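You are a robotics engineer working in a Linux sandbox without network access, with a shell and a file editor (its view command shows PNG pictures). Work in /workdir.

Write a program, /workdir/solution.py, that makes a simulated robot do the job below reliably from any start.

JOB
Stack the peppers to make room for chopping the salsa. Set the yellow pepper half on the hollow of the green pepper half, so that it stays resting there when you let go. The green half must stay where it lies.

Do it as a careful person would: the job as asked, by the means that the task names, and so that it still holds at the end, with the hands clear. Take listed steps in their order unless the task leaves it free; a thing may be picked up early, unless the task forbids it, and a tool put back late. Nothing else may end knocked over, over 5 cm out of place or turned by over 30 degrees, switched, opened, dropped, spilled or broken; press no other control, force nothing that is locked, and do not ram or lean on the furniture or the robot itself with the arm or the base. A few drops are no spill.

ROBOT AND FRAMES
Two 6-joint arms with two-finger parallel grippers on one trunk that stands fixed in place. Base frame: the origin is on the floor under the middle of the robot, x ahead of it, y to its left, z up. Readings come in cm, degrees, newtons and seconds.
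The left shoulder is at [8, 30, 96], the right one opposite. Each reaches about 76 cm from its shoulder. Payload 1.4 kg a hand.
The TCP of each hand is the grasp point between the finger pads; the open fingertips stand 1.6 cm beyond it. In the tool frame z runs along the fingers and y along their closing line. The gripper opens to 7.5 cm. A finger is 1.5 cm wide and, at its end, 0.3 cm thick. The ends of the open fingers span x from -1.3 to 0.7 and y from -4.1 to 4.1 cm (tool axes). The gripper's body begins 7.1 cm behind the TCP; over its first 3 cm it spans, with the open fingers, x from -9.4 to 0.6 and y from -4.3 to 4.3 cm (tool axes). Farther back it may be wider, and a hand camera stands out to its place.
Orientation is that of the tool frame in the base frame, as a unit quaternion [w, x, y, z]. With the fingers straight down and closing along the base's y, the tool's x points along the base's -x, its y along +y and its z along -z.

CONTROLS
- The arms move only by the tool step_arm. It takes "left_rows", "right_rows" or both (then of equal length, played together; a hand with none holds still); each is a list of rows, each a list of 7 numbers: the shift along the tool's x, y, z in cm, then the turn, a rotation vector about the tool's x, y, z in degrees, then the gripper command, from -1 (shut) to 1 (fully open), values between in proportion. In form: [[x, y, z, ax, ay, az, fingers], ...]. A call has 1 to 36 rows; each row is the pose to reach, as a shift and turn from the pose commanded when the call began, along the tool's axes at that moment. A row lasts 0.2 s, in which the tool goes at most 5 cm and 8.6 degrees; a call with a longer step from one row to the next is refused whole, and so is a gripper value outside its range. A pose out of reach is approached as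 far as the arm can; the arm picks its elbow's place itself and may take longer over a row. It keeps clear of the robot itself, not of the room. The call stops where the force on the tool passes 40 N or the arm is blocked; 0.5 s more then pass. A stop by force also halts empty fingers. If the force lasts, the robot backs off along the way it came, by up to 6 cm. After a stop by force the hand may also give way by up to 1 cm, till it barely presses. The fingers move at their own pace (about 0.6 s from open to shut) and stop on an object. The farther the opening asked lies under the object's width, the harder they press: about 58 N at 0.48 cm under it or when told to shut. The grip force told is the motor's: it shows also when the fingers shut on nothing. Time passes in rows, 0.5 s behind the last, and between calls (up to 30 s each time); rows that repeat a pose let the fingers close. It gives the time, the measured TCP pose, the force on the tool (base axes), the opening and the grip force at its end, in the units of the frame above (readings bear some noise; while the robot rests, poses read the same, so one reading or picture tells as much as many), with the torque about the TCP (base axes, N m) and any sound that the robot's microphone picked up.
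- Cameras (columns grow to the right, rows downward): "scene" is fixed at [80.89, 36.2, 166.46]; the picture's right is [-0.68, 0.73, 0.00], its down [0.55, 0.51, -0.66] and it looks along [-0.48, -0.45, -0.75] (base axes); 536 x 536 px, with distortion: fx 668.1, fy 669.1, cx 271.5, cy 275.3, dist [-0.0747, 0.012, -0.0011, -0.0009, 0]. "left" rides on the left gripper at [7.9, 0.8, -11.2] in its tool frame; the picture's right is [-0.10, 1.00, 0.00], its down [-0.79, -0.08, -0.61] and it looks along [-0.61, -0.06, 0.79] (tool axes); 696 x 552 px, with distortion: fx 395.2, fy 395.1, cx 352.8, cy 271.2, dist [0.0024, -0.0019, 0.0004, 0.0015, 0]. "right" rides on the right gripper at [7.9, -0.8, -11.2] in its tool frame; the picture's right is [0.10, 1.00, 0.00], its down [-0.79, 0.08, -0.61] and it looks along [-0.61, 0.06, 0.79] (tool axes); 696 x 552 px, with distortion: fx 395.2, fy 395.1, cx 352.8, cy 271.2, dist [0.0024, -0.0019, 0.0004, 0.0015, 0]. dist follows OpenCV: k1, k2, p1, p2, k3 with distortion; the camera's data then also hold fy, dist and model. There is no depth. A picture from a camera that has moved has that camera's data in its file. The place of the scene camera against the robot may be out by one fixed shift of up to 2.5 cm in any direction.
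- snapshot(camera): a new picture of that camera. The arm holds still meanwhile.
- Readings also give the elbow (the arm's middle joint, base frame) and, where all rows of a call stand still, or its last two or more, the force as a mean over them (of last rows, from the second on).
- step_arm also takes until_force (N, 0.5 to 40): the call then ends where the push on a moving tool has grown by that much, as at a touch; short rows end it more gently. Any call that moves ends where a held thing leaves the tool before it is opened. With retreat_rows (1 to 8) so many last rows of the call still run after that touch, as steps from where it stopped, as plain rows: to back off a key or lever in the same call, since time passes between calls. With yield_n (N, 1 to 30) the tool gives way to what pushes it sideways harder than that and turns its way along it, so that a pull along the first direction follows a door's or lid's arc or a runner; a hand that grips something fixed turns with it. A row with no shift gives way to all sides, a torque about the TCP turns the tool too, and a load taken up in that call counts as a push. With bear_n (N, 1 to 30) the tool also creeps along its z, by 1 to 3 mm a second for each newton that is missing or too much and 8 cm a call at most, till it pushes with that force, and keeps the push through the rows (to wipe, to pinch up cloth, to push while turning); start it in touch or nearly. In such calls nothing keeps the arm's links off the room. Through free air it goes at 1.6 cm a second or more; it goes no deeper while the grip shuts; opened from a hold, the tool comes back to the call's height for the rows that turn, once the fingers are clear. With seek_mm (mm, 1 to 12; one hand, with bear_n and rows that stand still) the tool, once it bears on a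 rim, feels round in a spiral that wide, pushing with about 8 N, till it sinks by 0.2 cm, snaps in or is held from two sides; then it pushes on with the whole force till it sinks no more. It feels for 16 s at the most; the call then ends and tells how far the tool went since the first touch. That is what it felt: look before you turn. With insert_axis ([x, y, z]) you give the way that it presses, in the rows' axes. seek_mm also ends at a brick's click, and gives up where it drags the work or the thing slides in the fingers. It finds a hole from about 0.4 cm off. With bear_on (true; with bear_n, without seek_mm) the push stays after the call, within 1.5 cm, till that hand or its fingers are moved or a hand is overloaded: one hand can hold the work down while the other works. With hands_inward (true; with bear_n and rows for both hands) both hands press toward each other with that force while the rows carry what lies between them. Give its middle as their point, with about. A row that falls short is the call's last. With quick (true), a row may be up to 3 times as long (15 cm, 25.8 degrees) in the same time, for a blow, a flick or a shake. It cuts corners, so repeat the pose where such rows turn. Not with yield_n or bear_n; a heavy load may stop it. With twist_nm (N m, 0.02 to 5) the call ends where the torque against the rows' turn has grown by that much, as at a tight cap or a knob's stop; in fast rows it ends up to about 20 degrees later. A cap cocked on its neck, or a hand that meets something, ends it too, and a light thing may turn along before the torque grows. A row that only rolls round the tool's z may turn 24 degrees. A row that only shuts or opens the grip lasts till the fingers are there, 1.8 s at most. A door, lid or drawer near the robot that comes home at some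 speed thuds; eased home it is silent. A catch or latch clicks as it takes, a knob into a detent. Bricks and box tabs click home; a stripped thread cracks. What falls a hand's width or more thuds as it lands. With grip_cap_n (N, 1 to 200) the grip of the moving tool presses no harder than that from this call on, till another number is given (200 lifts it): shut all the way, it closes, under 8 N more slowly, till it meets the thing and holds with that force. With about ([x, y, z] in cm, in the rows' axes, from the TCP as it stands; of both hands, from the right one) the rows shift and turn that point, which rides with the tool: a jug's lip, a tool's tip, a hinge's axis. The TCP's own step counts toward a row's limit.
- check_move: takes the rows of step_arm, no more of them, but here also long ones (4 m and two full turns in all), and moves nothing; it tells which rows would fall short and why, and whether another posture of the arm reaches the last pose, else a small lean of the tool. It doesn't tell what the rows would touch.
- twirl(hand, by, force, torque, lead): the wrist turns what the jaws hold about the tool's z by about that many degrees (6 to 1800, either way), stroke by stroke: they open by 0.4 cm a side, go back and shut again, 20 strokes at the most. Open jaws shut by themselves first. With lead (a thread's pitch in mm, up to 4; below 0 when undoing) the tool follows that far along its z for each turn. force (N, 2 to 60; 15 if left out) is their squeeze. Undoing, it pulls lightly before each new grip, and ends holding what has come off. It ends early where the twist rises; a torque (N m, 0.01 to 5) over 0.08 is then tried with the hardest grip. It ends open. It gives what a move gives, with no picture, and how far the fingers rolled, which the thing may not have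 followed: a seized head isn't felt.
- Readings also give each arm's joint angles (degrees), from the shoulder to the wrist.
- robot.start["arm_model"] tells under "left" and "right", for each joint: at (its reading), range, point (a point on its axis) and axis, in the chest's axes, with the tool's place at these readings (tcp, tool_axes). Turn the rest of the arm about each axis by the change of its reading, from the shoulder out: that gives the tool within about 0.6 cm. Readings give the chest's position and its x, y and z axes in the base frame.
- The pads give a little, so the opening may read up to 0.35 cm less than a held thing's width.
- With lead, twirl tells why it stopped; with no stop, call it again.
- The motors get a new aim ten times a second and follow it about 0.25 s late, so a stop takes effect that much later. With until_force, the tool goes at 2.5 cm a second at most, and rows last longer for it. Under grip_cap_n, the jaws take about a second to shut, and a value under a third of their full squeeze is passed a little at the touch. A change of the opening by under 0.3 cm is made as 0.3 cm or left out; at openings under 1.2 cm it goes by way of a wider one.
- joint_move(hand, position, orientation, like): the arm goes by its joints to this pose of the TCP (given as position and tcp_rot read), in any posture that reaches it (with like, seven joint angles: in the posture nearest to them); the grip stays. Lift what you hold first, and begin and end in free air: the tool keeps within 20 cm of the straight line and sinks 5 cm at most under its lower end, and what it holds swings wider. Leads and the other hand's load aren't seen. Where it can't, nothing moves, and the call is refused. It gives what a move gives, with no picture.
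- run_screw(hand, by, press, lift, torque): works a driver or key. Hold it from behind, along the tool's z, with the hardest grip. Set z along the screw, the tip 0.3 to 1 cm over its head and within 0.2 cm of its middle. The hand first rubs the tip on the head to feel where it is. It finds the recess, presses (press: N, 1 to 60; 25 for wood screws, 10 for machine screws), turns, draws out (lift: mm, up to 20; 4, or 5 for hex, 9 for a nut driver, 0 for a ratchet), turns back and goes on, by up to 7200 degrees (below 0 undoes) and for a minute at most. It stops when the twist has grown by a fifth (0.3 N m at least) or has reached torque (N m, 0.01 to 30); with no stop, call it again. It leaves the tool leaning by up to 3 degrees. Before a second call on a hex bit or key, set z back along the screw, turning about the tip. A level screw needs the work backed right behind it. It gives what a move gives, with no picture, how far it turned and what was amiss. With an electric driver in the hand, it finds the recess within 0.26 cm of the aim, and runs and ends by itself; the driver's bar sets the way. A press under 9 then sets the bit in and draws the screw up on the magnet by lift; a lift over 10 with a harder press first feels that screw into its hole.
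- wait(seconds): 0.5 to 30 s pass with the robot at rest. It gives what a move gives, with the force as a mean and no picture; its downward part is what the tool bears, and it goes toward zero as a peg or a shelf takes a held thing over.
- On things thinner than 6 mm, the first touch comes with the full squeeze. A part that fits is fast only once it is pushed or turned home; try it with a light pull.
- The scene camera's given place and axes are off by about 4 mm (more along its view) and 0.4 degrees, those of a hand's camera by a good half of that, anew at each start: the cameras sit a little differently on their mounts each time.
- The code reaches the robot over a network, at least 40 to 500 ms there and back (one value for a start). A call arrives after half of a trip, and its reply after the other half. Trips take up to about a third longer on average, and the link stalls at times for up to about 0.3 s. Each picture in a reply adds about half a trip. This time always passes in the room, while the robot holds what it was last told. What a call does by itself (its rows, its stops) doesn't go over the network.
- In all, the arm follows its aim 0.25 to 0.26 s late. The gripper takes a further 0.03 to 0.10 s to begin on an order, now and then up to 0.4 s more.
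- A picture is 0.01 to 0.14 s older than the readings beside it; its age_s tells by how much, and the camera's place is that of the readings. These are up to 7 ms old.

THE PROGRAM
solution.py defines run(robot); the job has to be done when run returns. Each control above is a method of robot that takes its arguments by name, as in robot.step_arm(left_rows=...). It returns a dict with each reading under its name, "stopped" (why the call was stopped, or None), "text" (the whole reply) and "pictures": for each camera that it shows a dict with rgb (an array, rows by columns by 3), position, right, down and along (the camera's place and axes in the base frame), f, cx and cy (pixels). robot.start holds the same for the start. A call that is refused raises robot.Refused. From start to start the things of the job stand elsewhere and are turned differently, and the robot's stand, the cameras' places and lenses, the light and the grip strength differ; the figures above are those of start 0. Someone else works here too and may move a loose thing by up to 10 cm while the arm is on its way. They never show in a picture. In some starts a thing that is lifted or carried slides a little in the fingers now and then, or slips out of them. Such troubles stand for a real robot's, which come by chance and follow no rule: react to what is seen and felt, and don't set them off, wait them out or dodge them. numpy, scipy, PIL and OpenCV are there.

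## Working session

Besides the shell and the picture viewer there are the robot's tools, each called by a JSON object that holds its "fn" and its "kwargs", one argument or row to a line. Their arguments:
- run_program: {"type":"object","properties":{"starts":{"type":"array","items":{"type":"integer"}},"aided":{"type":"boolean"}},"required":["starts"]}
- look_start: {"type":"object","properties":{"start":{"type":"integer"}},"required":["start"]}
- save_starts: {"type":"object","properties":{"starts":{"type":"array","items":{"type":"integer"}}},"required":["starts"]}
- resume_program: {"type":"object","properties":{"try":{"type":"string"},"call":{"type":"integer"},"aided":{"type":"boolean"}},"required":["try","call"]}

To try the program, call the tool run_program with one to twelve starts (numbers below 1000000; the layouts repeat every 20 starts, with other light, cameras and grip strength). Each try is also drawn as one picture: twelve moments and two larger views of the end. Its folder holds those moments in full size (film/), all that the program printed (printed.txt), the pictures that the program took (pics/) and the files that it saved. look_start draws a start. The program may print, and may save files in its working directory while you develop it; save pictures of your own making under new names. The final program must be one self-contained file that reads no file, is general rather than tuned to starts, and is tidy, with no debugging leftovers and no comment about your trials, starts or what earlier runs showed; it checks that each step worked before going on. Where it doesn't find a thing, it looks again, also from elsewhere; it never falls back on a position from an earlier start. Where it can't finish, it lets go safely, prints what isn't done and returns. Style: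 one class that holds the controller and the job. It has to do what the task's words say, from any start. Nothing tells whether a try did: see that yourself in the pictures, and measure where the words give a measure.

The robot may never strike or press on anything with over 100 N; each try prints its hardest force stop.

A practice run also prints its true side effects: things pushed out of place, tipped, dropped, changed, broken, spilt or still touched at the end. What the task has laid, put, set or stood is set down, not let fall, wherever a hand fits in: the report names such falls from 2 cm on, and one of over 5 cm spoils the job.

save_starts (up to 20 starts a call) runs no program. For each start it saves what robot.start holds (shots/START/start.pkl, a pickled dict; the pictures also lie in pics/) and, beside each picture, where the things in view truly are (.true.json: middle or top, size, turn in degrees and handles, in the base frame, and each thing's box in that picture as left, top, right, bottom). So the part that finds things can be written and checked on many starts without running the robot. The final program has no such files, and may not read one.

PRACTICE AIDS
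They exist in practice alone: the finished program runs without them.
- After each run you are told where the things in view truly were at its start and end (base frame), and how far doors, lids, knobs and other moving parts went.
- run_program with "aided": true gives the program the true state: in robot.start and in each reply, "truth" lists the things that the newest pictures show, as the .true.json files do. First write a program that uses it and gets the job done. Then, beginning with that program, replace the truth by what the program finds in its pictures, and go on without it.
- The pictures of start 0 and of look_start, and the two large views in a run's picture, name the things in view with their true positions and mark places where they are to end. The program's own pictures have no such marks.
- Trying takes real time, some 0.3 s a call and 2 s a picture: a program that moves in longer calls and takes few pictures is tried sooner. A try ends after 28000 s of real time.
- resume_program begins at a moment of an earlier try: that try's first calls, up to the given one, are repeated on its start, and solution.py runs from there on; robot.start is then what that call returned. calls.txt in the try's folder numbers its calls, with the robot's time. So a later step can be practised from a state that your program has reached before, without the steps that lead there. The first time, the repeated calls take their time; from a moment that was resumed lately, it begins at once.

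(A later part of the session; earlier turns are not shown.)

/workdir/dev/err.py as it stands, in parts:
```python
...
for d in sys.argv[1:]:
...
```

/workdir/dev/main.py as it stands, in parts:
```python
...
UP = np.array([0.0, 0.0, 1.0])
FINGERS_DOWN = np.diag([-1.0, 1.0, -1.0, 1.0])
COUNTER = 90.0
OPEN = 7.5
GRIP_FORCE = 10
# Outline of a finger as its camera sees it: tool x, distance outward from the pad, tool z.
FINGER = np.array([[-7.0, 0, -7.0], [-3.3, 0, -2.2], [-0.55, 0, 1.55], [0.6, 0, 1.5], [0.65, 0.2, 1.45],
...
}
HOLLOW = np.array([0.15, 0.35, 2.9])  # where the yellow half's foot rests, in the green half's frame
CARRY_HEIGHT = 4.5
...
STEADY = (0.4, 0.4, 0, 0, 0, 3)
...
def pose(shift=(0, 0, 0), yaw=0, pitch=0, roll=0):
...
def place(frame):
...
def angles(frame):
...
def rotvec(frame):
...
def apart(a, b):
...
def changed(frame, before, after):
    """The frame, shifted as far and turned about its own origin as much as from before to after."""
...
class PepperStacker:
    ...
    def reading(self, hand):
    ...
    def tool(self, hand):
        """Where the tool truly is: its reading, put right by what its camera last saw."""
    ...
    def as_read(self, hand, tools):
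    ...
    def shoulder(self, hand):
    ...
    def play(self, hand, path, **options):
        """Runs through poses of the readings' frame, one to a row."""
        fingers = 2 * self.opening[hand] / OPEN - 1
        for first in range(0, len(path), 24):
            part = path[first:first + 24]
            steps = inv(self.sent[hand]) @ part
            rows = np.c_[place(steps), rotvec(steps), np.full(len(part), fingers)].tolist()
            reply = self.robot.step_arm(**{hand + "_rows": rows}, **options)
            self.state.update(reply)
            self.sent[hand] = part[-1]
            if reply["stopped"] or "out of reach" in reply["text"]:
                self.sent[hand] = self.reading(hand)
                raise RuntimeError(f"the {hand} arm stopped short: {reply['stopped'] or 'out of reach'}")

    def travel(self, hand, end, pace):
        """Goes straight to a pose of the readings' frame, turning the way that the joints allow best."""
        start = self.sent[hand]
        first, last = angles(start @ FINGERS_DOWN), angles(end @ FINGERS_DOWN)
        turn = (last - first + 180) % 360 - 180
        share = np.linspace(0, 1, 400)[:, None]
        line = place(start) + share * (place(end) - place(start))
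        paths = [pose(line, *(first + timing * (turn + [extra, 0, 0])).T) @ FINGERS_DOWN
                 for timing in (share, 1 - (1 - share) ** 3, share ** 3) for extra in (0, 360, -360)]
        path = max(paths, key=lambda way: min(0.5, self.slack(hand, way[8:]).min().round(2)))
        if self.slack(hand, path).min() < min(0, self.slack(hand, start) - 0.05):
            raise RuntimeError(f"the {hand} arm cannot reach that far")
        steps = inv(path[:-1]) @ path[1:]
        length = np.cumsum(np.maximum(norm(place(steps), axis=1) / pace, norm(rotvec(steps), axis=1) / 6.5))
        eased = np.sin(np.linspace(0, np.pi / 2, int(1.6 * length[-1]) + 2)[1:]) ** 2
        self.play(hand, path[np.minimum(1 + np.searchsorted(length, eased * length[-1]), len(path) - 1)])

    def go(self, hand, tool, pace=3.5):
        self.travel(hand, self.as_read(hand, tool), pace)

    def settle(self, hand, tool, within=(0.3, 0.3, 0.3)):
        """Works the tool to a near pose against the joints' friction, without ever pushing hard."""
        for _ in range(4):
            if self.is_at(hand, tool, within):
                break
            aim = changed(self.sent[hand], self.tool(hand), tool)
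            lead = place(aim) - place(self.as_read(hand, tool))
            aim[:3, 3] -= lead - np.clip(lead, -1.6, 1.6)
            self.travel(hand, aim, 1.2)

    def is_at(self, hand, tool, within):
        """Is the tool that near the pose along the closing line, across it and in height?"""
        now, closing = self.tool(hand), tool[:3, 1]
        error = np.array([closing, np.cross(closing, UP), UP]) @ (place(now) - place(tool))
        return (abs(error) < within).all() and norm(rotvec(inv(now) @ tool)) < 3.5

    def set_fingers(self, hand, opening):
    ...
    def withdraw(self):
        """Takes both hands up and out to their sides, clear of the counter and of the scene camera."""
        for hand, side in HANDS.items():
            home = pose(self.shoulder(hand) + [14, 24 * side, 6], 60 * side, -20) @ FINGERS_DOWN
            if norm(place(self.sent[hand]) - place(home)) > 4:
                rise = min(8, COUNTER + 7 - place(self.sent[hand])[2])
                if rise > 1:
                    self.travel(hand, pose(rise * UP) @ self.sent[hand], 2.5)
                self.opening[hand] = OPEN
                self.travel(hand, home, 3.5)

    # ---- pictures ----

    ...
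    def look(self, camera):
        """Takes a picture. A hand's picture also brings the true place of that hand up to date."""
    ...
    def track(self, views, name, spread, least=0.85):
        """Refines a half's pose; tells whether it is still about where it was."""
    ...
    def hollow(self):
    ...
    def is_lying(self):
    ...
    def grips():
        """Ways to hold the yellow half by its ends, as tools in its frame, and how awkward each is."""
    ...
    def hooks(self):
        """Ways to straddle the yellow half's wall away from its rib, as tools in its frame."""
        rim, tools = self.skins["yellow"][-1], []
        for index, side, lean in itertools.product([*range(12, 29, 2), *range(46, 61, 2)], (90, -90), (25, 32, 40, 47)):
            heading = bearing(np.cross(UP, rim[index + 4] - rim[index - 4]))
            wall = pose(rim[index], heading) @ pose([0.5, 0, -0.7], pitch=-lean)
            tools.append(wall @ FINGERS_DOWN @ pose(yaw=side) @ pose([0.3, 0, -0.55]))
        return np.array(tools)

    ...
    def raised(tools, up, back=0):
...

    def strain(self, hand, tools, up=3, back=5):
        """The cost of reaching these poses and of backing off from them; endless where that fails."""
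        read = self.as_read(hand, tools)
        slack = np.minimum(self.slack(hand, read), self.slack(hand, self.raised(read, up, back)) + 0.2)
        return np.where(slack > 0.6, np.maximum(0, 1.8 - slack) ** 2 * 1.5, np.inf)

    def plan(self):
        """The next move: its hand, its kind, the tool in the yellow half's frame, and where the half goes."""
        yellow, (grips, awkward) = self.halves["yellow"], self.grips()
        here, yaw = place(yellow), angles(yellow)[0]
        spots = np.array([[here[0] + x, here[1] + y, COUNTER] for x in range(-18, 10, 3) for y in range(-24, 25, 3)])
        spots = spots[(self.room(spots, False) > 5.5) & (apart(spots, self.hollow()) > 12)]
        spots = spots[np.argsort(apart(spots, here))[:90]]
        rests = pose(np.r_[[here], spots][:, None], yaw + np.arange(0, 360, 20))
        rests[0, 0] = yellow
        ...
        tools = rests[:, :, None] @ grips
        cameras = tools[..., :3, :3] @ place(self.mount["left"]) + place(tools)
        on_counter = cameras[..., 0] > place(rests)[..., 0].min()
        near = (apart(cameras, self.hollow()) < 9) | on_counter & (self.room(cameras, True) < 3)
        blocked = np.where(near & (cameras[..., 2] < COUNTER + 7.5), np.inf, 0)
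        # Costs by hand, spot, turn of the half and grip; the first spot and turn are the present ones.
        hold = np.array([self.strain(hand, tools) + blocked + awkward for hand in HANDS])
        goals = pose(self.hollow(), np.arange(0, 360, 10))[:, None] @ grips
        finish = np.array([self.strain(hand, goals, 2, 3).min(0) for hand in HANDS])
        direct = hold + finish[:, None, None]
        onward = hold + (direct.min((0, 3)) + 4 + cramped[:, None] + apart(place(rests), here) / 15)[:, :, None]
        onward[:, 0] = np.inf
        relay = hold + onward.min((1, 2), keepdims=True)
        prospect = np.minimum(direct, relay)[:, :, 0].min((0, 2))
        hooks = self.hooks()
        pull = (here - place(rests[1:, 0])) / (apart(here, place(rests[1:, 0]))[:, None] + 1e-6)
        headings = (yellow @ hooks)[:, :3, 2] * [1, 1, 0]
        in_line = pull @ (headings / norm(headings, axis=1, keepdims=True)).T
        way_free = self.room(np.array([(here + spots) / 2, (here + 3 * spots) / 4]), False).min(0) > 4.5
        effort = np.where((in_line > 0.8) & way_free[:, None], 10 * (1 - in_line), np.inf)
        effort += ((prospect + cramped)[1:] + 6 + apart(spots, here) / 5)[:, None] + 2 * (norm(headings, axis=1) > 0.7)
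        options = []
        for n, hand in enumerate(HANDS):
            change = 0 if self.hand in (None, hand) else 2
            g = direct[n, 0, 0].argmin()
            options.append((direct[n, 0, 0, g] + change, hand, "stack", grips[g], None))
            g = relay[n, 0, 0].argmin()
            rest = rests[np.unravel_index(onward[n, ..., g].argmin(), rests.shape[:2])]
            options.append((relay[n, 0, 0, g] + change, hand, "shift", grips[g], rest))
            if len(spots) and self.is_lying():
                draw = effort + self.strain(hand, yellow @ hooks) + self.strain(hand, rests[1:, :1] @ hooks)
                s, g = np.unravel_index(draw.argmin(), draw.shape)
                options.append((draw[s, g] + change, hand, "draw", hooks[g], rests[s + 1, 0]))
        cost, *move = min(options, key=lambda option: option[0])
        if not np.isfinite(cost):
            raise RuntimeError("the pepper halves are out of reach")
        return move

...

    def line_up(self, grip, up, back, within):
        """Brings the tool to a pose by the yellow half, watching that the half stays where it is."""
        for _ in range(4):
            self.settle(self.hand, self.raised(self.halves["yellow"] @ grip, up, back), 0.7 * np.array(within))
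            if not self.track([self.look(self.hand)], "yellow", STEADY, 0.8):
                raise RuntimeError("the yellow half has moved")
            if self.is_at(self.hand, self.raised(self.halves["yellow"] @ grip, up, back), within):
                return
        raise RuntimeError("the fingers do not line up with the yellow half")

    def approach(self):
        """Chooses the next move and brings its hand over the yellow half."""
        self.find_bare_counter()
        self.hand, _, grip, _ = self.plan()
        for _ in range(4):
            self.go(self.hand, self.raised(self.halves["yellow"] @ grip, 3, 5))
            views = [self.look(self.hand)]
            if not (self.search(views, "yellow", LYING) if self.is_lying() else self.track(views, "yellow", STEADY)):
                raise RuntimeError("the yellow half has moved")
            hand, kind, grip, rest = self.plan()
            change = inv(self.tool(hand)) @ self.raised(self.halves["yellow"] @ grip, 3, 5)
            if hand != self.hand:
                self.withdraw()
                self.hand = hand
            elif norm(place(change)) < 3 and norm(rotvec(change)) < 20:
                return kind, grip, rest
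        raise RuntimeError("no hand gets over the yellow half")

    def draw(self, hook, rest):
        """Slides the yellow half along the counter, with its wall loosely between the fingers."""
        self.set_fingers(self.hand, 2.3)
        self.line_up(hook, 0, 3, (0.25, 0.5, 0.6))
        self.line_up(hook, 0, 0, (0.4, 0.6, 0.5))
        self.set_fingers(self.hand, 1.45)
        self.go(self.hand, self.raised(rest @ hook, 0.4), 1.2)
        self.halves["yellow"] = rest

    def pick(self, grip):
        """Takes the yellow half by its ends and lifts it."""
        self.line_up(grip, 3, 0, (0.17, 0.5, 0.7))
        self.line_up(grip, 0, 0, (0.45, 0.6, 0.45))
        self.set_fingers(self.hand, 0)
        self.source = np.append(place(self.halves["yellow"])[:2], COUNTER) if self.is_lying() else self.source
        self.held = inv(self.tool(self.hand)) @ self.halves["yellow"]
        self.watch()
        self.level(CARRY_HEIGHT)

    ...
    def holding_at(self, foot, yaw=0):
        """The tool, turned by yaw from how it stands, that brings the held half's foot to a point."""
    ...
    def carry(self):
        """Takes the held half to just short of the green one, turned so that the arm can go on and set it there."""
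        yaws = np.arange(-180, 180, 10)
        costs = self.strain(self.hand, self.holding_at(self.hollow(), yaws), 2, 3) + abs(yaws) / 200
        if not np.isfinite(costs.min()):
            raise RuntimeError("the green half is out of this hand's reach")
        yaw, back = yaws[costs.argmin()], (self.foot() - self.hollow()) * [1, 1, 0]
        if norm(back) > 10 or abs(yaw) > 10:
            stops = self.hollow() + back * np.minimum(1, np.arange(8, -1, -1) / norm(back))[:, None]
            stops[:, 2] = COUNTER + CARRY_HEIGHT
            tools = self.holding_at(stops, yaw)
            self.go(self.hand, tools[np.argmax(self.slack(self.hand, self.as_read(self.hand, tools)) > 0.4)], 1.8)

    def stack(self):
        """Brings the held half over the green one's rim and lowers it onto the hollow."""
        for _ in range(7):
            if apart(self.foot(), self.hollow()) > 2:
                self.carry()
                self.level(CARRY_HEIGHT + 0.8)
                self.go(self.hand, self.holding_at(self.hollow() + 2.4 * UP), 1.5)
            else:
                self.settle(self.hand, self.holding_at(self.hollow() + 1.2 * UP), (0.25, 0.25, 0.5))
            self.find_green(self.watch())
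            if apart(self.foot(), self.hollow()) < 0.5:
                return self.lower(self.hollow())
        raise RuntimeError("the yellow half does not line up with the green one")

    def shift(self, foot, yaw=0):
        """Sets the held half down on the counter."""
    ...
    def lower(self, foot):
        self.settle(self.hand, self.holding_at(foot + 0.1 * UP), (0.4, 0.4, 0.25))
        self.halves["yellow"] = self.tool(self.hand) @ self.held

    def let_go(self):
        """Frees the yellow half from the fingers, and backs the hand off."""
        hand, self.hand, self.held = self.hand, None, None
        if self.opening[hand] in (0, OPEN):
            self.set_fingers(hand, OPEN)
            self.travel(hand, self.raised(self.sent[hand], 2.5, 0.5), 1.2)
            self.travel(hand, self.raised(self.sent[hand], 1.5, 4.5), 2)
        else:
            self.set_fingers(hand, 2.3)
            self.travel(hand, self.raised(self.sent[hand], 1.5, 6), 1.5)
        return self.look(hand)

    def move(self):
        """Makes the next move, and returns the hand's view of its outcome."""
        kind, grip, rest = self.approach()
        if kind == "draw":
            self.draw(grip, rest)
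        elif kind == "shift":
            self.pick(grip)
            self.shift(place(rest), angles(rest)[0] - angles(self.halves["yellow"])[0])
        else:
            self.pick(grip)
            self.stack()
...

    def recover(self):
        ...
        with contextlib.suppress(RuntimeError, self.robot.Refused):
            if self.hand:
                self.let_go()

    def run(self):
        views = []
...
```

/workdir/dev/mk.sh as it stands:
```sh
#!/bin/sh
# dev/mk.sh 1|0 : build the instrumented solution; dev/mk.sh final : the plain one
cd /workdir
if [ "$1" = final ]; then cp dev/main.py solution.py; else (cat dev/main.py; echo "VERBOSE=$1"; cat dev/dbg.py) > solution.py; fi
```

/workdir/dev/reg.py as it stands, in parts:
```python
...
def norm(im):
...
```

View /workdir/dev/s.png

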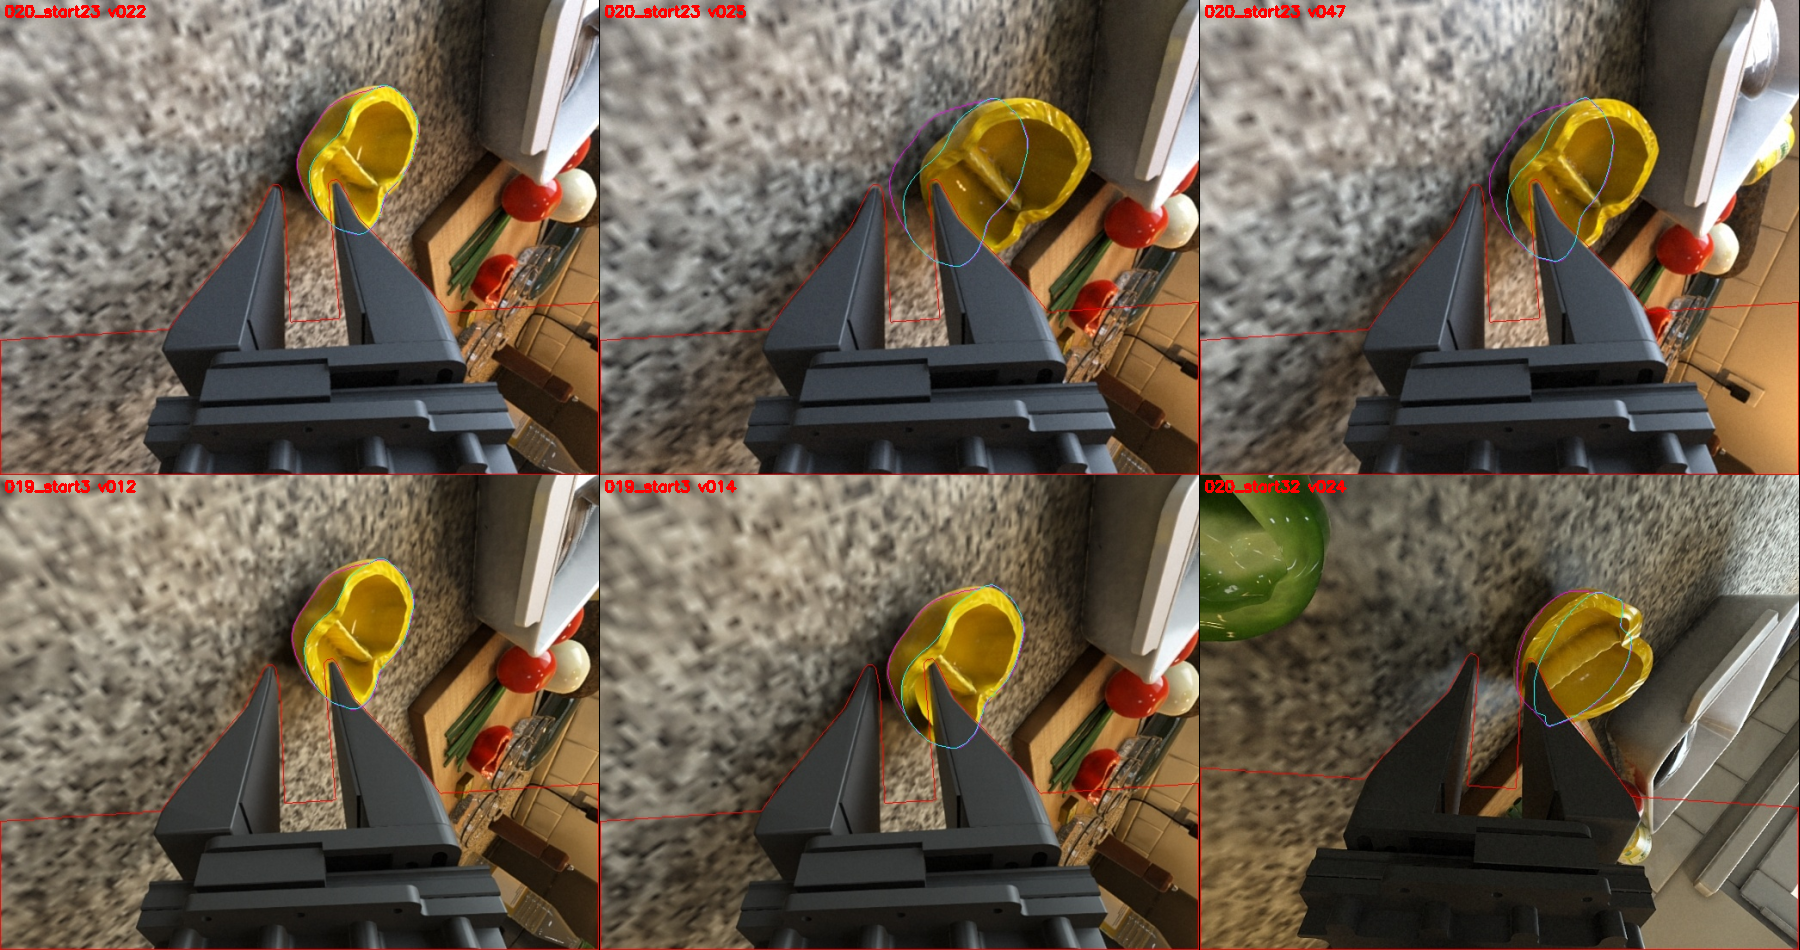

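```bash
cd /workdir && python3 - <<'EOF'
s=open('/workdir/dev/main.py').read()
def sub(a,b,new):
    global s
    i=s.index(a); j=s.index(b,i) if b else len(s); s=s[:i]+new+s[j:]
def rep(a,b):
    global s
    assert a in s,a; s=s.replace(a,b)
rep('''            if reply["stopped"] or "out of reach" in reply["text"]:
''','''            off = norm(place(self.reading(hand)) - place(part[-1]))
            if reply["stopped"] or "out of reach" in reply["text"] and off > 2.2:
''')
sub("    def travel(self","    def go(self",'''    def travel(self, hand, end, pace):
        """Goes to a pose of the readings' frame, as straight and as near to it as the joints allow."""
        start = self.sent[hand]
        first, last = angles(start @ FINGERS_DOWN), angles(end @ FINGERS_DOWN)
        turn = (last - first + 180) % 360 - 180
        share = np.linspace(0, 1, 400)[:, None]
        inward = (self.shoulder(hand) - place(end)) * [1, 1, 0] / apart(self.shoulder(hand), place(end))
        for short, bow in itertools.product((0, 0.5, 1, 2), (0, 3, 6, 12)):
            line = place(start) + share * (place(end) - place(start))
            line += inward * (short * share + bow * np.sin(np.pi * share) * min(1, abs(turn).max() / 45))
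            paths = [pose(line, *(first + timing * (turn + [extra, 0, 0])).T) @ FINGERS_DOWN
                     for timing in (share, 1 - (1 - share) ** 3, share ** 3)
                     for extra in ((0, 360, -360) if abs(turn[0]) > 90 else (0,))]
            path = max(paths, key=lambda way: min(0.5, self.slack(hand, way[8:]).min().round(2)))
            if self.slack(hand, path).min() > min(0.05, self.slack(hand, start) - 0.05):
                break
        else:
            raise RuntimeError(f"the {hand} arm cannot reach that far")
        steps = inv(path[:-1]) @ path[1:]
        length = np.cumsum(np.maximum(norm(place(steps), axis=1) / pace, norm(rotvec(steps), axis=1) / 6.5))
        eased = np.sin(np.linspace(0, np.pi / 2, int(1.6 * length[-1]) + 2)[1:]) ** 2
        self.play(hand, path[np.minimum(1 + np.searchsorted(length, eased * length[-1]), len(path) - 1)])

''')
sub("    def settle(self","    def is_at(self",'''    def settle(self, hand, tool, within, lead=1.6):
        """Works the tool to a near pose against the joints' friction; it never aims farther than `lead` past it."""
        for _ in range(4):
            if self.is_at(hand, tool, within):
                break
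            aim = changed(self.sent[hand], self.tool(hand), tool)
            past = place(aim) - place(self.as_read(hand, tool))
            aim[:3, 3] -= past - np.clip(past, -lead, lead)
            self.travel(hand, aim, 1.2)

''')
rep("rise = min(8, COUNTER + 7 - place(self.sent[hand])[2])","rise = min(8, COUNTER + 10 - place(self.sent[hand])[2])")
rep('''                self.travel(hand, home, 3.5)
''','''                self.travel(hand, home, 3.5)
                self.sent[hand] = self.reading(hand)
''')
rep("HOLLOW = np.array([0.15, 0.35, 2.9])","HOLLOW = np.array([0.15, 0.35, 3.1])")
rep("pose([0.5, 0, -0.7], pitch=-lean)\n","pose([0.5, 0, -0.7], pitch=-lean) @ pose([0.35, 0, 0])\n")
sub("    def strain(self","    def plan(self",'''    def strain(self, hand, tools, up=6):
        """The cost of reaching these poses and of rising from them; endless where that fails."""
        read = self.as_read(hand, tools)
        slack = np.min([self.slack(hand, read), self.slack(hand, self.raised(read, up)) + 1,
                        self.slack(hand, self.raised(read, 3, 5)) + 0.2], axis=0)
        return np.where(slack > 0.6, np.maximum(0, 1.8 - slack) ** 2 * 1.5, np.inf)

    def detour(self, hand, tools):
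        """The cost of giving up the hand, or the way it is turned, that is already at the yellow half."""
        if hand != self.hand:
            return 2 * bool(self.hand)
        return norm(rotvec(inv(self.tool(hand)) @ tools), axis=1) / 90

''')
rep("self.strain(hand, goals, 2, 3)","self.strain(hand, goals, 3)")
rep("self.holding_at(self.hollow(), yaws), 2, 3)","self.holding_at(self.hollow(), yaws), 3)")
sub("            change = 0 if self.hand in (None, hand) else 2\n","        cost, *move = min(",'''            stack, shift = (costs[n, 0, 0] + self.detour(hand, tools[0, 0]) for costs in (direct, relay))
            options.append((stack.min(), hand, "stack", grips[stack.argmin()], None))
            rest = rests[np.unravel_index(onward[n, ..., shift.argmin()].argmin(), rests.shape[:2])]
            options.append((shift.min(), hand, "shift", grips[shift.argmin()], rest))
            if len(spots) and self.is_lying():
                draw = effort + self.strain(hand, yellow @ hooks, 0) + self.strain(hand, rests[1:, :1] @ hooks, 0)
                draw += self.detour(hand, yellow @ hooks)
                spot, hook = np.unravel_index(draw.argmin(), draw.shape)
                options.append((draw.min(), hand, "draw", hooks[hook], rests[spot + 1, 0]))
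''')
sub("    def line_up(self","    def approach(self",'''    def line_up(self, grip, up, back, within):
        """Brings the tool to a pose by the yellow half, watching that the half stays where it is."""
        before = place(self.halves["yellow"])
        for _ in range(4):
            self.settle(self.hand, self.raised(self.halves["yellow"] @ grip, up, back), 0.7 * np.array(within))
            found = self.track([self.look(self.hand)], "yellow", STEADY, 0.8)
            if not found or apart(place(self.halves["yellow"]), before) > 0.9:
                raise RuntimeError("the yellow half has moved")
            if self.is_at(self.hand, self.raised(self.halves["yellow"] @ grip, up, back), within):
                return
        raise RuntimeError("the fingers do not line up with the yellow half")

''')
sub("    def draw(self","    def pick(self",'''    def draw(self, hook, rest):
        """Slides the yellow half along the counter, with its wall loosely between the fingers."""
        self.set_fingers(self.hand, STRADDLE)
        self.line_up(hook, 0, 3.2, (0.3, 0.5, 0.5))
        self.settle(self.hand, self.raised(self.halves["yellow"] @ hook, 0, 1.6), (0.3, 0.5, 0.4))
        self.line_up(hook, 0, 0, (0.45, 0.6, 0.45))
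        self.set_fingers(self.hand, 1.45)
        self.go(self.hand, self.raised(rest @ hook, 0.15), 1.2)
        self.halves["yellow"] = rest

''')
rep("OPEN = 7.5\n","OPEN = 7.5\nSTRADDLE = 3.0\n")
rep("self.settle(self.hand, self.holding_at(foot + 0.1 * UP), (0.4, 0.4, 0.25))","self.settle(self.hand, self.holding_at(foot + 0.1 * UP), (0.4, 0.4, 0.3), 1.0)")
rep("self.holding_at(self.hollow() + 2.4 * UP)","self.holding_at(self.hollow() + 2.2 * UP)")
sub("    def let_go(self","    def move(self",'''    def let_go(self):
        """Frees the yellow half from the fingers, and backs the hand off."""
        hand, self.held = self.hand, None
        if self.opening[hand] in (0, OPEN):
            self.set_fingers(hand, OPEN)
            self.travel(hand, self.raised(self.sent[hand], 2.5, 0.5), 1.2)
            self.travel(hand, self.raised(self.sent[hand], 1.5, 4.5), 2)
        else:
            self.set_fingers(hand, STRADDLE)
            self.travel(hand, self.raised(self.sent[hand], 1.5, 6), 1.5)
        self.hand = None
        return self.look(hand)

''')
rep('''            if self.hand:
                self.let_go()
''','''            if self.hand:
                self.let_go()
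        self.hand = self.held = None
''')
open('/workdir/dev/main.py','w').write(s)
EOF
ls -d runs/020_* | xargs -P 2 -n 1 python3 dev/mkset.py; python3 dev/t_search.py; dev/mk.sh 1
```

```text
multiprocessing.pool.RemoteTraceback: 
"""
Traceback (most recent call last):
  File "/workdir/dev/t_search.py", line 21, in one
    sc=np.array([J.match([v],'yellow',x) for x in c]); sc2=sc+[RW*J.rib(v,x) for x in c]; dy=np.array([(angles(x)[0]-t['yaw']+90)%180-90 for x in c])
                                                               ^^
NameError: name 'RW' is not defined. Did you mean: 'R'?
"""

The above exception was the direct cause of the following exception:

Traceback (most recent call last):
  File "/workdir/dev/t_search.py", line 25, in <module>
    with Pool(4) as p: res=sum(p.map(one,sorted(glob.glob('dev/set/*.pkl'))),[])
                               ~~~~~^^^^^^^^^^^^^^^^^^^^^^^^^^^^^^^^^^^^^^^^
NameError: name 'RW' is not defined
```

{"fn": "run_program", "kwargs": {
  "starts": [23,32,38,43,52,58],
  "aided": true
}}

```text
start 23: the program ran to its end; ended at 147 s after 88 calls; force stops 0; side effects: none; picture: runs/021_start23/film.png
truly, at the start (base frame, cm): yellow pepper half middle [67.0, 7.4, 91.5], turned -58.0 degrees; green pepper half middle [54.4, -10.9, 91.8], turned -76.0 degrees; right middle cupboard door middle [49.9, -27.6, 50.5], turned to 0.0 degrees (shut 0.0, open 108.0); left middle cupboard door middle [49.9, 17.2, 50.5], turned to 0.0 degrees (shut 0.0, open 108.0); stock cube middle [82.9, -24.4, 92.3], turned -90.0 degrees; pepper bowl middle [83.7, -30.8, 93.7], turned -90.0 degrees
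truly, at the end (base frame, cm): yellow pepper half middle [54.8, -10.9, 94.7], turned -131.0 degrees; green pepper half middle [54.3, -10.9, 91.8], turned -75.0 degrees
truly, parts that move: right middle cupboard door turns from 0 (shut) to 108 (open) degrees: 0 at the start, 0 to 0 on the way, 0 at the end; left middle cupboard door turns from 0 (shut) to 108 (open) degrees: 0 at the start, 0 to 0 on the way, 0 at the end
A step failed: the left arm stopped short: stopped in row 5 (left hand): the held thing left the tool; the commanded pose is now the measured one.
The yellow half rests on the hollow of the green half.

start 32: the program ran to its end; ended at 99 s after 58 calls; force stops 0; side effects: none; picture: runs/021_start32/film.png
truly, at the start (base frame, cm): yellow pepper half middle [57.4, 0.7, 91.5], turned 103.0 degrees; green pepper half middle [46.4, -3.3, 91.8], turned 71.0 degrees; teaspoon middle [51.0, 65.0, 90.7], turned -82.0 degrees; left middle cupboard door middle [39.9, 27.2, 50.5], turned to 0.0 degrees (shut 0.0, open 108.0); right middle cupboard door middle [39.9, -17.6, 50.5], turned to 0.0 degrees (shut 0.0, open 108.0); pepper bowl middle [73.7, -20.8, 93.7], turned -90.0 degrees; stock cube middle [72.9, -14.4, 92.3], turned -90.0 degrees
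truly, at the end (base frame, cm): yellow pepper half middle [46.3, -3.1, 94.7], turned 108.0 degrees; green pepper half middle [46.5, -3.2, 91.8], turned 71.0 degrees; teaspoon middle [51.0, 65.0, 90.7], turned -82.0 degrees; pastry brush middle [59.0, 67.0, 90.6], turned -75.0 degrees; kitchen scale tare button middle [50.8, -83.1, 91.9], slid to -0.0 (shut 0.0, open 0.2)
truly, parts that move: left middle cupboard door turns from 0 (shut) to 108 (open) degrees: 0 at the start, 0 to 0 on the way, 0 at the end; right middle cupboard door turns from 0 (shut) to 108 (open) degrees: 0 at the start, 0 to 0 on the way, 0 at the end; kitchen scale tare button slides from 0 (shut) to 2 (open) mm: -0 at the start, -0 to -0 on the way, -0 at the end
The yellow half rests on the hollow of the green half.

start 38: the program ran to its end; ended at 110 s after 58 calls; force stops 0; side effects: none; picture: runs/021_start38/film.png
truly, at the start (base frame, cm): yellow pepper half middle [63.2, 7.2, 91.5], turned -56.0 degrees; green pepper half middle [50.2, -21.4, 91.8], turned -145.0 degrees; teaspoon middle [61.0, 55.0, 90.7], turned -82.0 degrees; pastry brush middle [69.0, 57.0, 90.6], turned -75.0 degrees; left middle cupboard door middle [49.9, 17.2, 50.5], turned to 0.0 degrees (shut 0.0, open 108.0); right middle cupboard door middle [49.9, -27.6, 50.5], turned to 0.0 degrees (shut 0.0, open 108.0)
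truly, at the end (base frame, cm): yellow pepper half middle [50.6, -21.2, 94.6], turned -50.0 degrees; green pepper half middle [50.1, -21.5, 91.8], turned -145.0 degrees; teaspoon middle [61.0, 55.0, 90.7], turned -82.0 degrees
truly, parts that move: left middle cupboard door turns from 0 (shut) to 108 (open) degrees: 0 at the start, 0 to 0 on the way, 0 at the end; right middle cupboard door turns from 0 (shut) to 108 (open) degrees: 0 at the start, 0 to 0 on the way, 0 at the end
The yellow half rests on the hollow of the green half.

start 43: the program ran to its end; ended at 108 s after 53 calls; force stops 0; side effects: none; picture: runs/021_start43/film.png
truly, at the start (base frame, cm): yellow pepper half middle [67.0, 7.4, 91.5], turned -58.0 degrees; green pepper half middle [54.4, -10.9, 91.8], turned -76.0 degrees; teaspoon middle [61.0, 55.0, 90.7], turned -82.0 degrees; pastry brush middle [69.0, 57.0, 90.6], turned -75.0 degrees; right middle cupboard door middle [49.9, -27.6, 50.5], turned to 0.0 degrees (shut 0.0, open 108.0); left middle cupboard door middle [49.9, 17.2, 50.5], turned to 0.0 degrees (shut 0.0, open 108.0); stock cube middle [82.9, -24.4, 92.3], turned -90.0 degrees; pepper bowl middle [83.7, -30.8, 93.7], turned -90.0 degrees
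truly, at the end (base frame, cm): yellow pepper half middle [54.7, -11.2, 94.7], turned -62.0 degrees; green pepper half middle [54.4, -10.9, 91.8], turned -75.0 degrees; teaspoon middle [61.0, 55.0, 90.7], turned -82.0 degrees
truly, parts that move: right middle cupboard door turns from 0 (shut) to 108 (open) degrees: 0 at the start, 0 to 0 on the way, 0 at the end; left middle cupboard door turns from 0 (shut) to 108 (open) degrees: 0 at the start, 0 to 0 on the way, 0 at the end
The yellow half rests on the hollow of the green half.

start 52: the program ran to its end; ended at 113 s after 51 calls; force stops 0; side effects: none; picture: runs/021_start52/film.png
truly, at the start (base frame, cm): yellow pepper half middle [57.4, 0.7, 91.5], turned 103.0 degrees; green pepper half middle [46.4, -3.3, 91.8], turned 71.0 degrees; left middle cupboard door middle [39.9, 27.2, 50.5], turned to 0.0 degrees (shut 0.0, open 108.0); right middle cupboard door middle [39.9, -17.6, 50.5], turned to 0.0 degrees (shut 0.0, open 108.0); pepper bowl middle [73.7, -20.8, 93.7], turned -90.0 degrees; stock cube middle [72.9, -14.4, 92.3], turned -90.0 degrees
truly, at the end (base frame, cm): yellow pepper half middle [46.0, -2.3, 94.6], turned 73.0 degrees; green pepper half middle [46.1, -2.3, 91.8], turned 82.0 degrees; kitchen scale tare button middle [50.8, -83.1, 91.9], slid to -0.0 (shut 0.0, open 0.2)
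truly, parts that move: left middle cupboard door turns from 0 (shut) to 108 (open) degrees: 0 at the start, 0 to 0 on the way, 0 at the end; right middle cupboard door turns from 0 (shut) to 108 (open) degrees: 0 at the start, 0 to 0 on the way, 0 at the end; kitchen scale tare button slides from 0 (shut) to 2 (open) mm: -0 at the start, -0 to -0 on the way, -0 at the end
The yellow half rests on the hollow of the green half.

start 58: the program ran to its end; ended at 102 s after 56 calls; force stops 0; side effects: none; picture: runs/021_start58/film.png
truly, at the start (base frame, cm): yellow pepper half middle [63.2, 7.2, 91.5], turned -56.0 degrees; green pepper half middle [50.2, -21.4, 91.8], turned -145.0 degrees; teaspoon middle [61.0, 55.0, 90.7], turned -82.0 degrees; pastry brush middle [69.0, 57.0, 90.6], turned -75.0 degrees; left middle cupboard door middle [49.9, 17.2, 50.5], turned to 0.0 degrees (shut 0.0, open 108.0); right middle cupboard door middle [49.9, -27.6, 50.5], turned to 0.0 degrees (shut 0.0, open 108.0)
truly, at the end (base frame, cm): yellow pepper half middle [50.1, -21.2, 94.6], turned -56.0 degrees; green pepper half middle [50.2, -21.5, 91.8], turned -145.0 degrees; teaspoon middle [61.0, 55.0, 90.7], turned -82.0 degrees
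truly, parts that move: left middle cupboard door turns from 0 (shut) to 108 (open) degrees: 0 at the start, 0 to 0 on the way, 0 at the end; right middle cupboard door turns from 0 (shut) to 108 (open) degrees: 0 at the start, 0 to 0 on the way, 0 at the end
The yellow half rests on the hollow of the green half.
```

```bash
cd /workdir && sed -i 's/RW\*J.rib/0.15*J.rib/' dev/t_search.py && (python3 dev/t_search.py | tail -22); python3 dev/err.py runs/021_start23 | tail -32 | cut -c1-130; grep -B3 -A3 '>>> A' runs/021_start23/log.txt | cut -c1-150
```

```text
scene 47 rms 4.6 min score 0.87 margins [0.03, 0.037, 0.05, 0.053, 0.057, 0.059, 0.06, 0.063]
    020_start20 3 scene True -19 0.87 0.03
    020_start38 5 scene True 167 0.94 0.05
hand 51 rms 2.3 min score 0.9 margins [0.028, 0.034, 0.036, 0.04, 0.041, 0.042, 0.046, 0.046]
    019_start0 24 left True -5 0.94 0.034
    019_start16 7 left True -5 0.96 0.085
    019_start18 31 left True -5 0.96 0.086
    019_start18 37 right True -6 0.93 0.042
    020_start25 5 left True -180 0.91 0.046
    020_start30 6 right True -8 0.9 0.028
   8 s y T ['l'] err [0.49 0.23 0.  ] dyaw -3.0 tilt 0 0 [0.94] true 67.0, 7.4, 91.5
    [8|20.5] PLAN left draw ypr [ 80.9  -0.  -40. ] slack 2.4 (array([53.3 ,  5.76, 90.  ]), -61)
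   13 t y T ['l'] err [0.53 0.17 0.  ] dyaw -3.0 tilt 0 0 [0.94] true 67.0, 7.4, 91.5
   17 t y T ['l'] err [0.5 0.2 0. ] dyaw -3.0 tilt 0 0 [0.94] true 67.0, 7.4, 91.5
    >>> A step failed: the left arm stopped short: stopped in row 5 (left hand): the held thing left the tool; the commanded pose 
   26 t g T ['s'] err [0.01 0.01 0.  ] dyaw -1.0 tilt 0 0 [0.96] true 54.4, -10.9, 91.8
   26 t y T ['s'] err [0.45 0.16 0.  ] dyaw 14.0 tilt 0 0 [0.9] true 67.1, 7.3, 91.5
    [26|48.1] PLAN left draw ypr [-106.8    0.    40. ] slack 2.1 (array([53.36,  5.59, 90.  ]), -68)
   29 s y T ['l'] err [0.36 0.15 0.  ] dyaw -3.0 tilt 0 0 [0.96] true 67.1, 7.3, 91.5
    [29|58.7] PLAN left draw ypr [-111.85    0.     40.  ] slack 2.7 (array([62.27,  8.58, 90.  ]), -85)
   35 t y T ['l'] err [0.38 0.17 0.  ] dyaw -2.0 tilt 0 0 [0.96] true 67.1, 7.3, 91.5
   37 t y T ['l'] err [0.38 0.18 0.  ] dyaw -2.0 tilt 0 0 [0.96] true 67.1, 7.3, 91.5
   41 t y T ['l'] err [0.4  0.18 0.  ] dyaw -2.0 tilt 0 0 [0.97] true 67.1, 7.3, 91.5
   50 t g T ['l', 's'] err [0.02 0.   0.  ] dyaw -1.0 tilt 0 0 [0.   0.96] true 54.4, -10.9, 91.8
   50 t y T ['l', 's'] err [0.16 0.39 0.25] dyaw 5.0 tilt 1 0 [0.96 0.95] true 62.3, 10.1, 91.5
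    [50|92.4] PLAN left stack ypr [  0.31 -45.     0.  ] slack 2.4
   53 s y T ['l'] err [0.39 0.17 0.  ] dyaw 0.0 tilt 0 0 [0.91] true 62.3, 10.1, 91.5
    [53|100.7] PLAN left stack ypr [ -0.9 -45.    0. ] slack 2.4
   56 t y T ['l'] err [0.41 0.19 0.  ] dyaw -1.0 tilt 0 0 [0.9] true 62.3, 10.1, 91.5
   58 t y T ['l'] err [0.43 0.19 0.  ] dyaw -1.0 tilt 0 0 [0.9] true 62.3, 10.1, 91.5
   62 t y T ['l'] err [0.41 0.18 0.  ] dyaw -3.0 tilt 0 0 [0.9] true 62.3, 10.1, 91.5
   66 t y T ['l'] err [0.38 0.15 0.  ] dyaw -3.0 tilt 0 0 [0.94] true 62.3, 10.1, 91.5
   68 t y T ['l'] err [ 0.46  0.16 -0.01] dyaw -6.0 tilt 1 0 [0.95] true 62.2, 10.1, 91.5
   70 t y T ['l'] err [0.12 0.11 0.12] dyaw -7.0 tilt 7 13 [0.89] true 62.5, 10.1, 96.0
   73 t y T ['l'] err [0.11 0.15 0.07] dyaw -5.0 tilt 14 15 [0.97] true 58.5, -2.6, 96.6
   75 t y T ['l'] err [0.19 0.06 0.02] dyaw -3.0 tilt 16 17 [0.96] true 55.2, -10.4, 96.5
   75 t g T ['l'] err [ 0.1  -0.02  0.  ] dyaw -1.0 tilt 0 0 [0.97] true 54.4, -10.9, 91.8
   80 t y T ['l'] err [ 0.32 -0.07 -0.09] dyaw -1.0 tilt 11 10 [0.97] true 54.6, -10.9, 95.3
   80 t g T ['l'] err [0.17 0.02 0.  ] dyaw 1.0 tilt 0 0 [0.96] true 54.3, -10.9, 91.8
   88 t g T ['l', 's'] err [0.15 0.01 0.  ] dyaw -3.0 tilt 0 0 [0.98 0.98] true 54.3, -10.9, 91.8
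   88 t y T ['l', 's'] err [0.06 0.22 0.1 ] dyaw -1.0 tilt 6 5 [0.98 0.94] true 54.8, -10.9, 94.7
    >>> The yellow half rests on the hollow of the green half.
[17|32.0] track yellow True ['l'] mid [68.31  5.73 91.5 ] yaw -61 tilt 0 iou [0.94] | TRUE [67.0, 7.4, 91.5] -58.0 0
[18|34.2]   mv l 4 tool [64.92  6.06 92.59] lag [0.11 0.43 0.85] gap 1.47 2.7 F [-3.9, 0.5, 0.3] 
[19|36.1]   mv l 20 tool [64.14  6.09 92.12] lag [0. 0. 0.] gap 1.44 0.6 F [-0.3, 0.7, 0.0] 
>>> A step failed: the left arm stopped short: stopped in row 5 (left hand): the held thing left the tool; the commanded pose is now the measured one.
[20|37.6]   mv l 4 tool [64.59  5.97 92.6 ] lag [ 0.45 -0.12  0.48] gap 3.04 0.0 F [1.5, -1.2, -0.4] 
[21|39.9]   mv l 8 tool [60.53  6.82 97.52] lag [ 0.35 -0.02 -0.54] gap 3.04 0.1 F [5.5, -0.6, 0.4] 
[22|39.9]   look left 432 fix [ 0.88 -1.5  -0.8 ] [ 3.06  1.45 -2.86] mount [  7.76   0.65 -11.12]
```

```bash
cd /workdir && tail -42 runs/021_start52/log.txt | grep -v ' look ' | cut -c1-150; for k in 23 32 38 43 52 58; do grep -m4 -A0 'track yellow' runs/021_start$k/log.txt | sed 's/.*iou//' | tr '\n' ' '; echo; done
```

```text
[22|59.4] PLAN left stack ypr [ -3.01 -30.    -0.  ] slack 4.7 
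[23|67.0]   mv l 24 tool [47.05  8.95 99.98] lag [0.32 0.84 0.19] gap 7.49 0.1 F [-4.8, 3.1, -2.2] 
[24|67.0] search yellow True ['l'] mid [49.59  7.99 91.5 ] yaw 79 tilt 0 iou [0.96] | TRUE [49.0, 9.5, 91.5] 82.0 0
[24|67.0] PLAN left stack ypr [-10.8 -30.    0. ] slack 5.0 
[25|71.5]   mv l 8 tool [49.21  7.82 95.77] lag [0.33 0.6  0.49] gap 7.49 0.1 F [-2.4, 0.9, 0.6] 
[26|72.6]   mv l 1 tool [49.31  7.87 95.51] lag [0.43 0.4  0.53] gap 7.49 0.2 F [1.8, -1.5, 1.3] 
[27|73.7]   mv l 1 tool [49.18  8.09 95.06] lag [0.4  0.43 0.12] gap 7.49 0.1 F [2.2, -1.9, 0.2] 
[28|73.7] track yellow True ['l'] mid [49.6   7.98 91.5 ] yaw 81 tilt 0 iou [0.96] | TRUE [49.0, 9.5, 91.5] 82.0 0
[29|76.7]   mv l 4 tool [49.09  7.97 92.63] lag [0.27 0.36 0.29] gap 7.49 0.0 F [-1.9, 0.4, 0.7] 
[30|76.7] track yellow True ['l'] mid [49.61  7.95 91.5 ] yaw 83 tilt 0 iou [0.97] | TRUE [49.0, 9.5, 91.5] 82.0 0
[31|80.1]   mv l 4 tool [49.14  7.98 92.56] lag [0.34 0.37 0.23] gap 6.24 9.1 F [2.1, -1.6, 1.1] 
[32|80.1] track yellow True ['l'] mid [49.63  7.86 91.5 ] yaw 82 tilt 1 iou [0.98] | TRUE [48.9, 9.4, 91.5] 82.0 0
[33|83.5]   mv l 6 tool [48.91  8.17 96.03] lag [ 0.07  0.51 -0.79] gap 6.24 8.5 F [-3.1, 2.1, -4.2] 
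[34|84.8]   mv l 2 tool [49.13  8.07 96.65] lag [ 0.02  0.55 -1.19] gap 6.24 8.7 F [0.3, -0.1, -2.7] 
[35|85.9]   mv l 1 tool [49.27  8.04 97.18] lag [ 0.11  0.56 -1.06] gap 6.24 8.7 F [0.1, -0.5, -2.1] 
[36|85.9] track yellow True ['l'] mid [49.7   7.87 96.08] yaw 83 tilt 1 iou [0.98] | TRUE [49.0, 9.4, 96.1] 82.0 0
[37|88.8]   mv l 4 tool [48.34  5.17 97.17] lag [0.09 1.01 0.1 ] gap 6.24 8.3 F [-4.0, 3.2, -2.3] 
[38|90.0]   mv l 1 tool [48.39  5.01 97.76] lag [ 0.14  0.85 -0.01] gap 6.24 8.2 F [-4.7, 3.1, -2.2] 
[39|90.0] track yellow True ['l'] mid [49.01  4.98 96.8 ] yaw 74 tilt 1 iou [0.99] | TRUE [48.3, 6.5, 96.8] 73.0 1
[40|93.9]   mv l 9 tool [46.5  -2.85 97.82] lag [ 0.27  0.76 -0.03] gap 6.24 8.7 F [-5.3, 4.5, -2.7] 
[41|93.9] track yellow True ['l'] mid [47.01 -3.12 96.67] yaw 75 tilt 2 iou [0.98] | TRUE [46.3, -1.5, 96.7] 73.0 2
[41|93.9] track green True ['l'] mid [46.97 -3.92 91.8 ] yaw 83 tilt 0 iou [0.95] | TRUE [46.1, -2.3, 91.8] 82.0 0
[42|96.4]   mv l 2 tool [46.3  -3.48 97.21] lag [0.37 0.78 0.29] gap 6.24 8.9 F [3.1, -0.2, 3.6] 
[43|96.4] track yellow True ['l'] mid [46.74 -3.68 96.04] yaw 77 tilt 2 iou [0.98] | TRUE [46.1, -2.0, 96.1] 73.0 2
[43|96.4] track green True ['l'] mid [46.97 -3.9  91.8 ] yaw 83 tilt 0 iou [0.95] | TRUE [46.1, -2.3, 91.8] 82.0 0
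[44|98.8]   mv l 2 tool [46.32 -3.63 95.75] lag [0.5  0.64 0.23] gap 6.24 8.6 F [4.7, -4.1, 3.3] 
[45|100.7]   mv l 4 tool [46.28 -3.66 95.55] lag [0.46 0.61 0.03] gap 7.49 0.1 F [1.1, 0.2, -0.3] 
[46|102.4]   mv l 4 tool [46.02 -3.6  98.52] lag [0.45 0.58 0.08] gap 7.49 0.1 F [-4.6, 5.5, -3.8] 
[47|104.3]   mv l 5 tool [ 43.95  -2.84 102.79] lag [ 0.66  0.51 -0.94] gap 7.49 0.1 F [0.2, 0.7, -2.4] 
[50|112.7]   mv l 28 tool [ 20.61  53.14 101.72] lag [-0.08  0.15 -0.06] gap 7.49 0.1 F [-1.3, -4.8, -4.3] 
[51|112.7] track green True ['l', 's'] mid [46.99 -3.95 91.8 ] yaw 83 tilt 0 iou [0.96 0.98] | TRUE [46.1, -2.3, 91.8] 82.0 0
[51|112.7] track yellow True ['l', 's'] mid [46.47 -3.75 94.84] yaw 76 tilt 5 iou [0.97 0.93] | TRUE [46.0, -2.3, 94.6] 73.0 5
>>> The yellow half rests on the hollow of the green half.
 [0.94] | TRUE [67.0, 7.4, 91.5] -58.0 0 --  [0.94] | TRUE [67.0, 7.4, 91.5] -58.0 0 --  [0.9] | TRUE [67.1, 7.3, 91.5] -82.0 0 --  [0.96] | TRUE [67.1, 7.3, 91.5] -82.0 0 
 [0.95] | TRUE [57.4, 0.7, 91.5] 103.0 0 --  [0.96] | TRUE [57.4, 0.7, 91.5] 103.0 0 --  [0.96] | TRUE [57.4, 0.7, 91.5] 103.0 0 --  [0.97 0.97] | TRUE [52.3, -13.0, 91.5] 107.0 0 
 [0.97] | TRUE [63.2, 7.2, 91.5] -56.0 0 --  [0.97] | TRUE [63.2, 7.2, 91.5] -56.0 0 --  [0.97 0.93] | TRUE [54.9, 1.0, 91.5] -45.0 0 --  [0.94] | TRUE [54.9, 1.0, 91.5] -45.0 0 
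 [0.96] | TRUE [67.0, 7.4, 91.5] -58.0 0 --  [0.95] | TRUE [67.0, 7.4, 91.5] -58.0 0 --  [0.96] | TRUE [67.0, 7.4, 91.5] -58.0 0 --  [0.96 0.93] | TRUE [53.3, 5.2, 91.5] -60.0 0 
 [0.97] | TRUE [57.4, 0.7, 91.5] 103.0 0 --  [0.97] | TRUE [57.4, 0.7, 91.5] 103.0 0 --  [0.97 0.94] | TRUE [49.0, 9.5, 91.5] 82.0 0 --  [0.96] | TRUE [49.0, 9.5, 91.5] 82.0 0 
 [0.97] | TRUE [63.2, 7.2, 91.5] -56.0 0 --  [0.98] | TRUE [63.2, 7.2, 91.5] -56.0 0 --  [0.97 0.94] | TRUE [55.1, 1.1, 91.5] -53.0 0 --  [0.92] | TRUE [55.1, 1.1, 91.5] -53.0 0 
```

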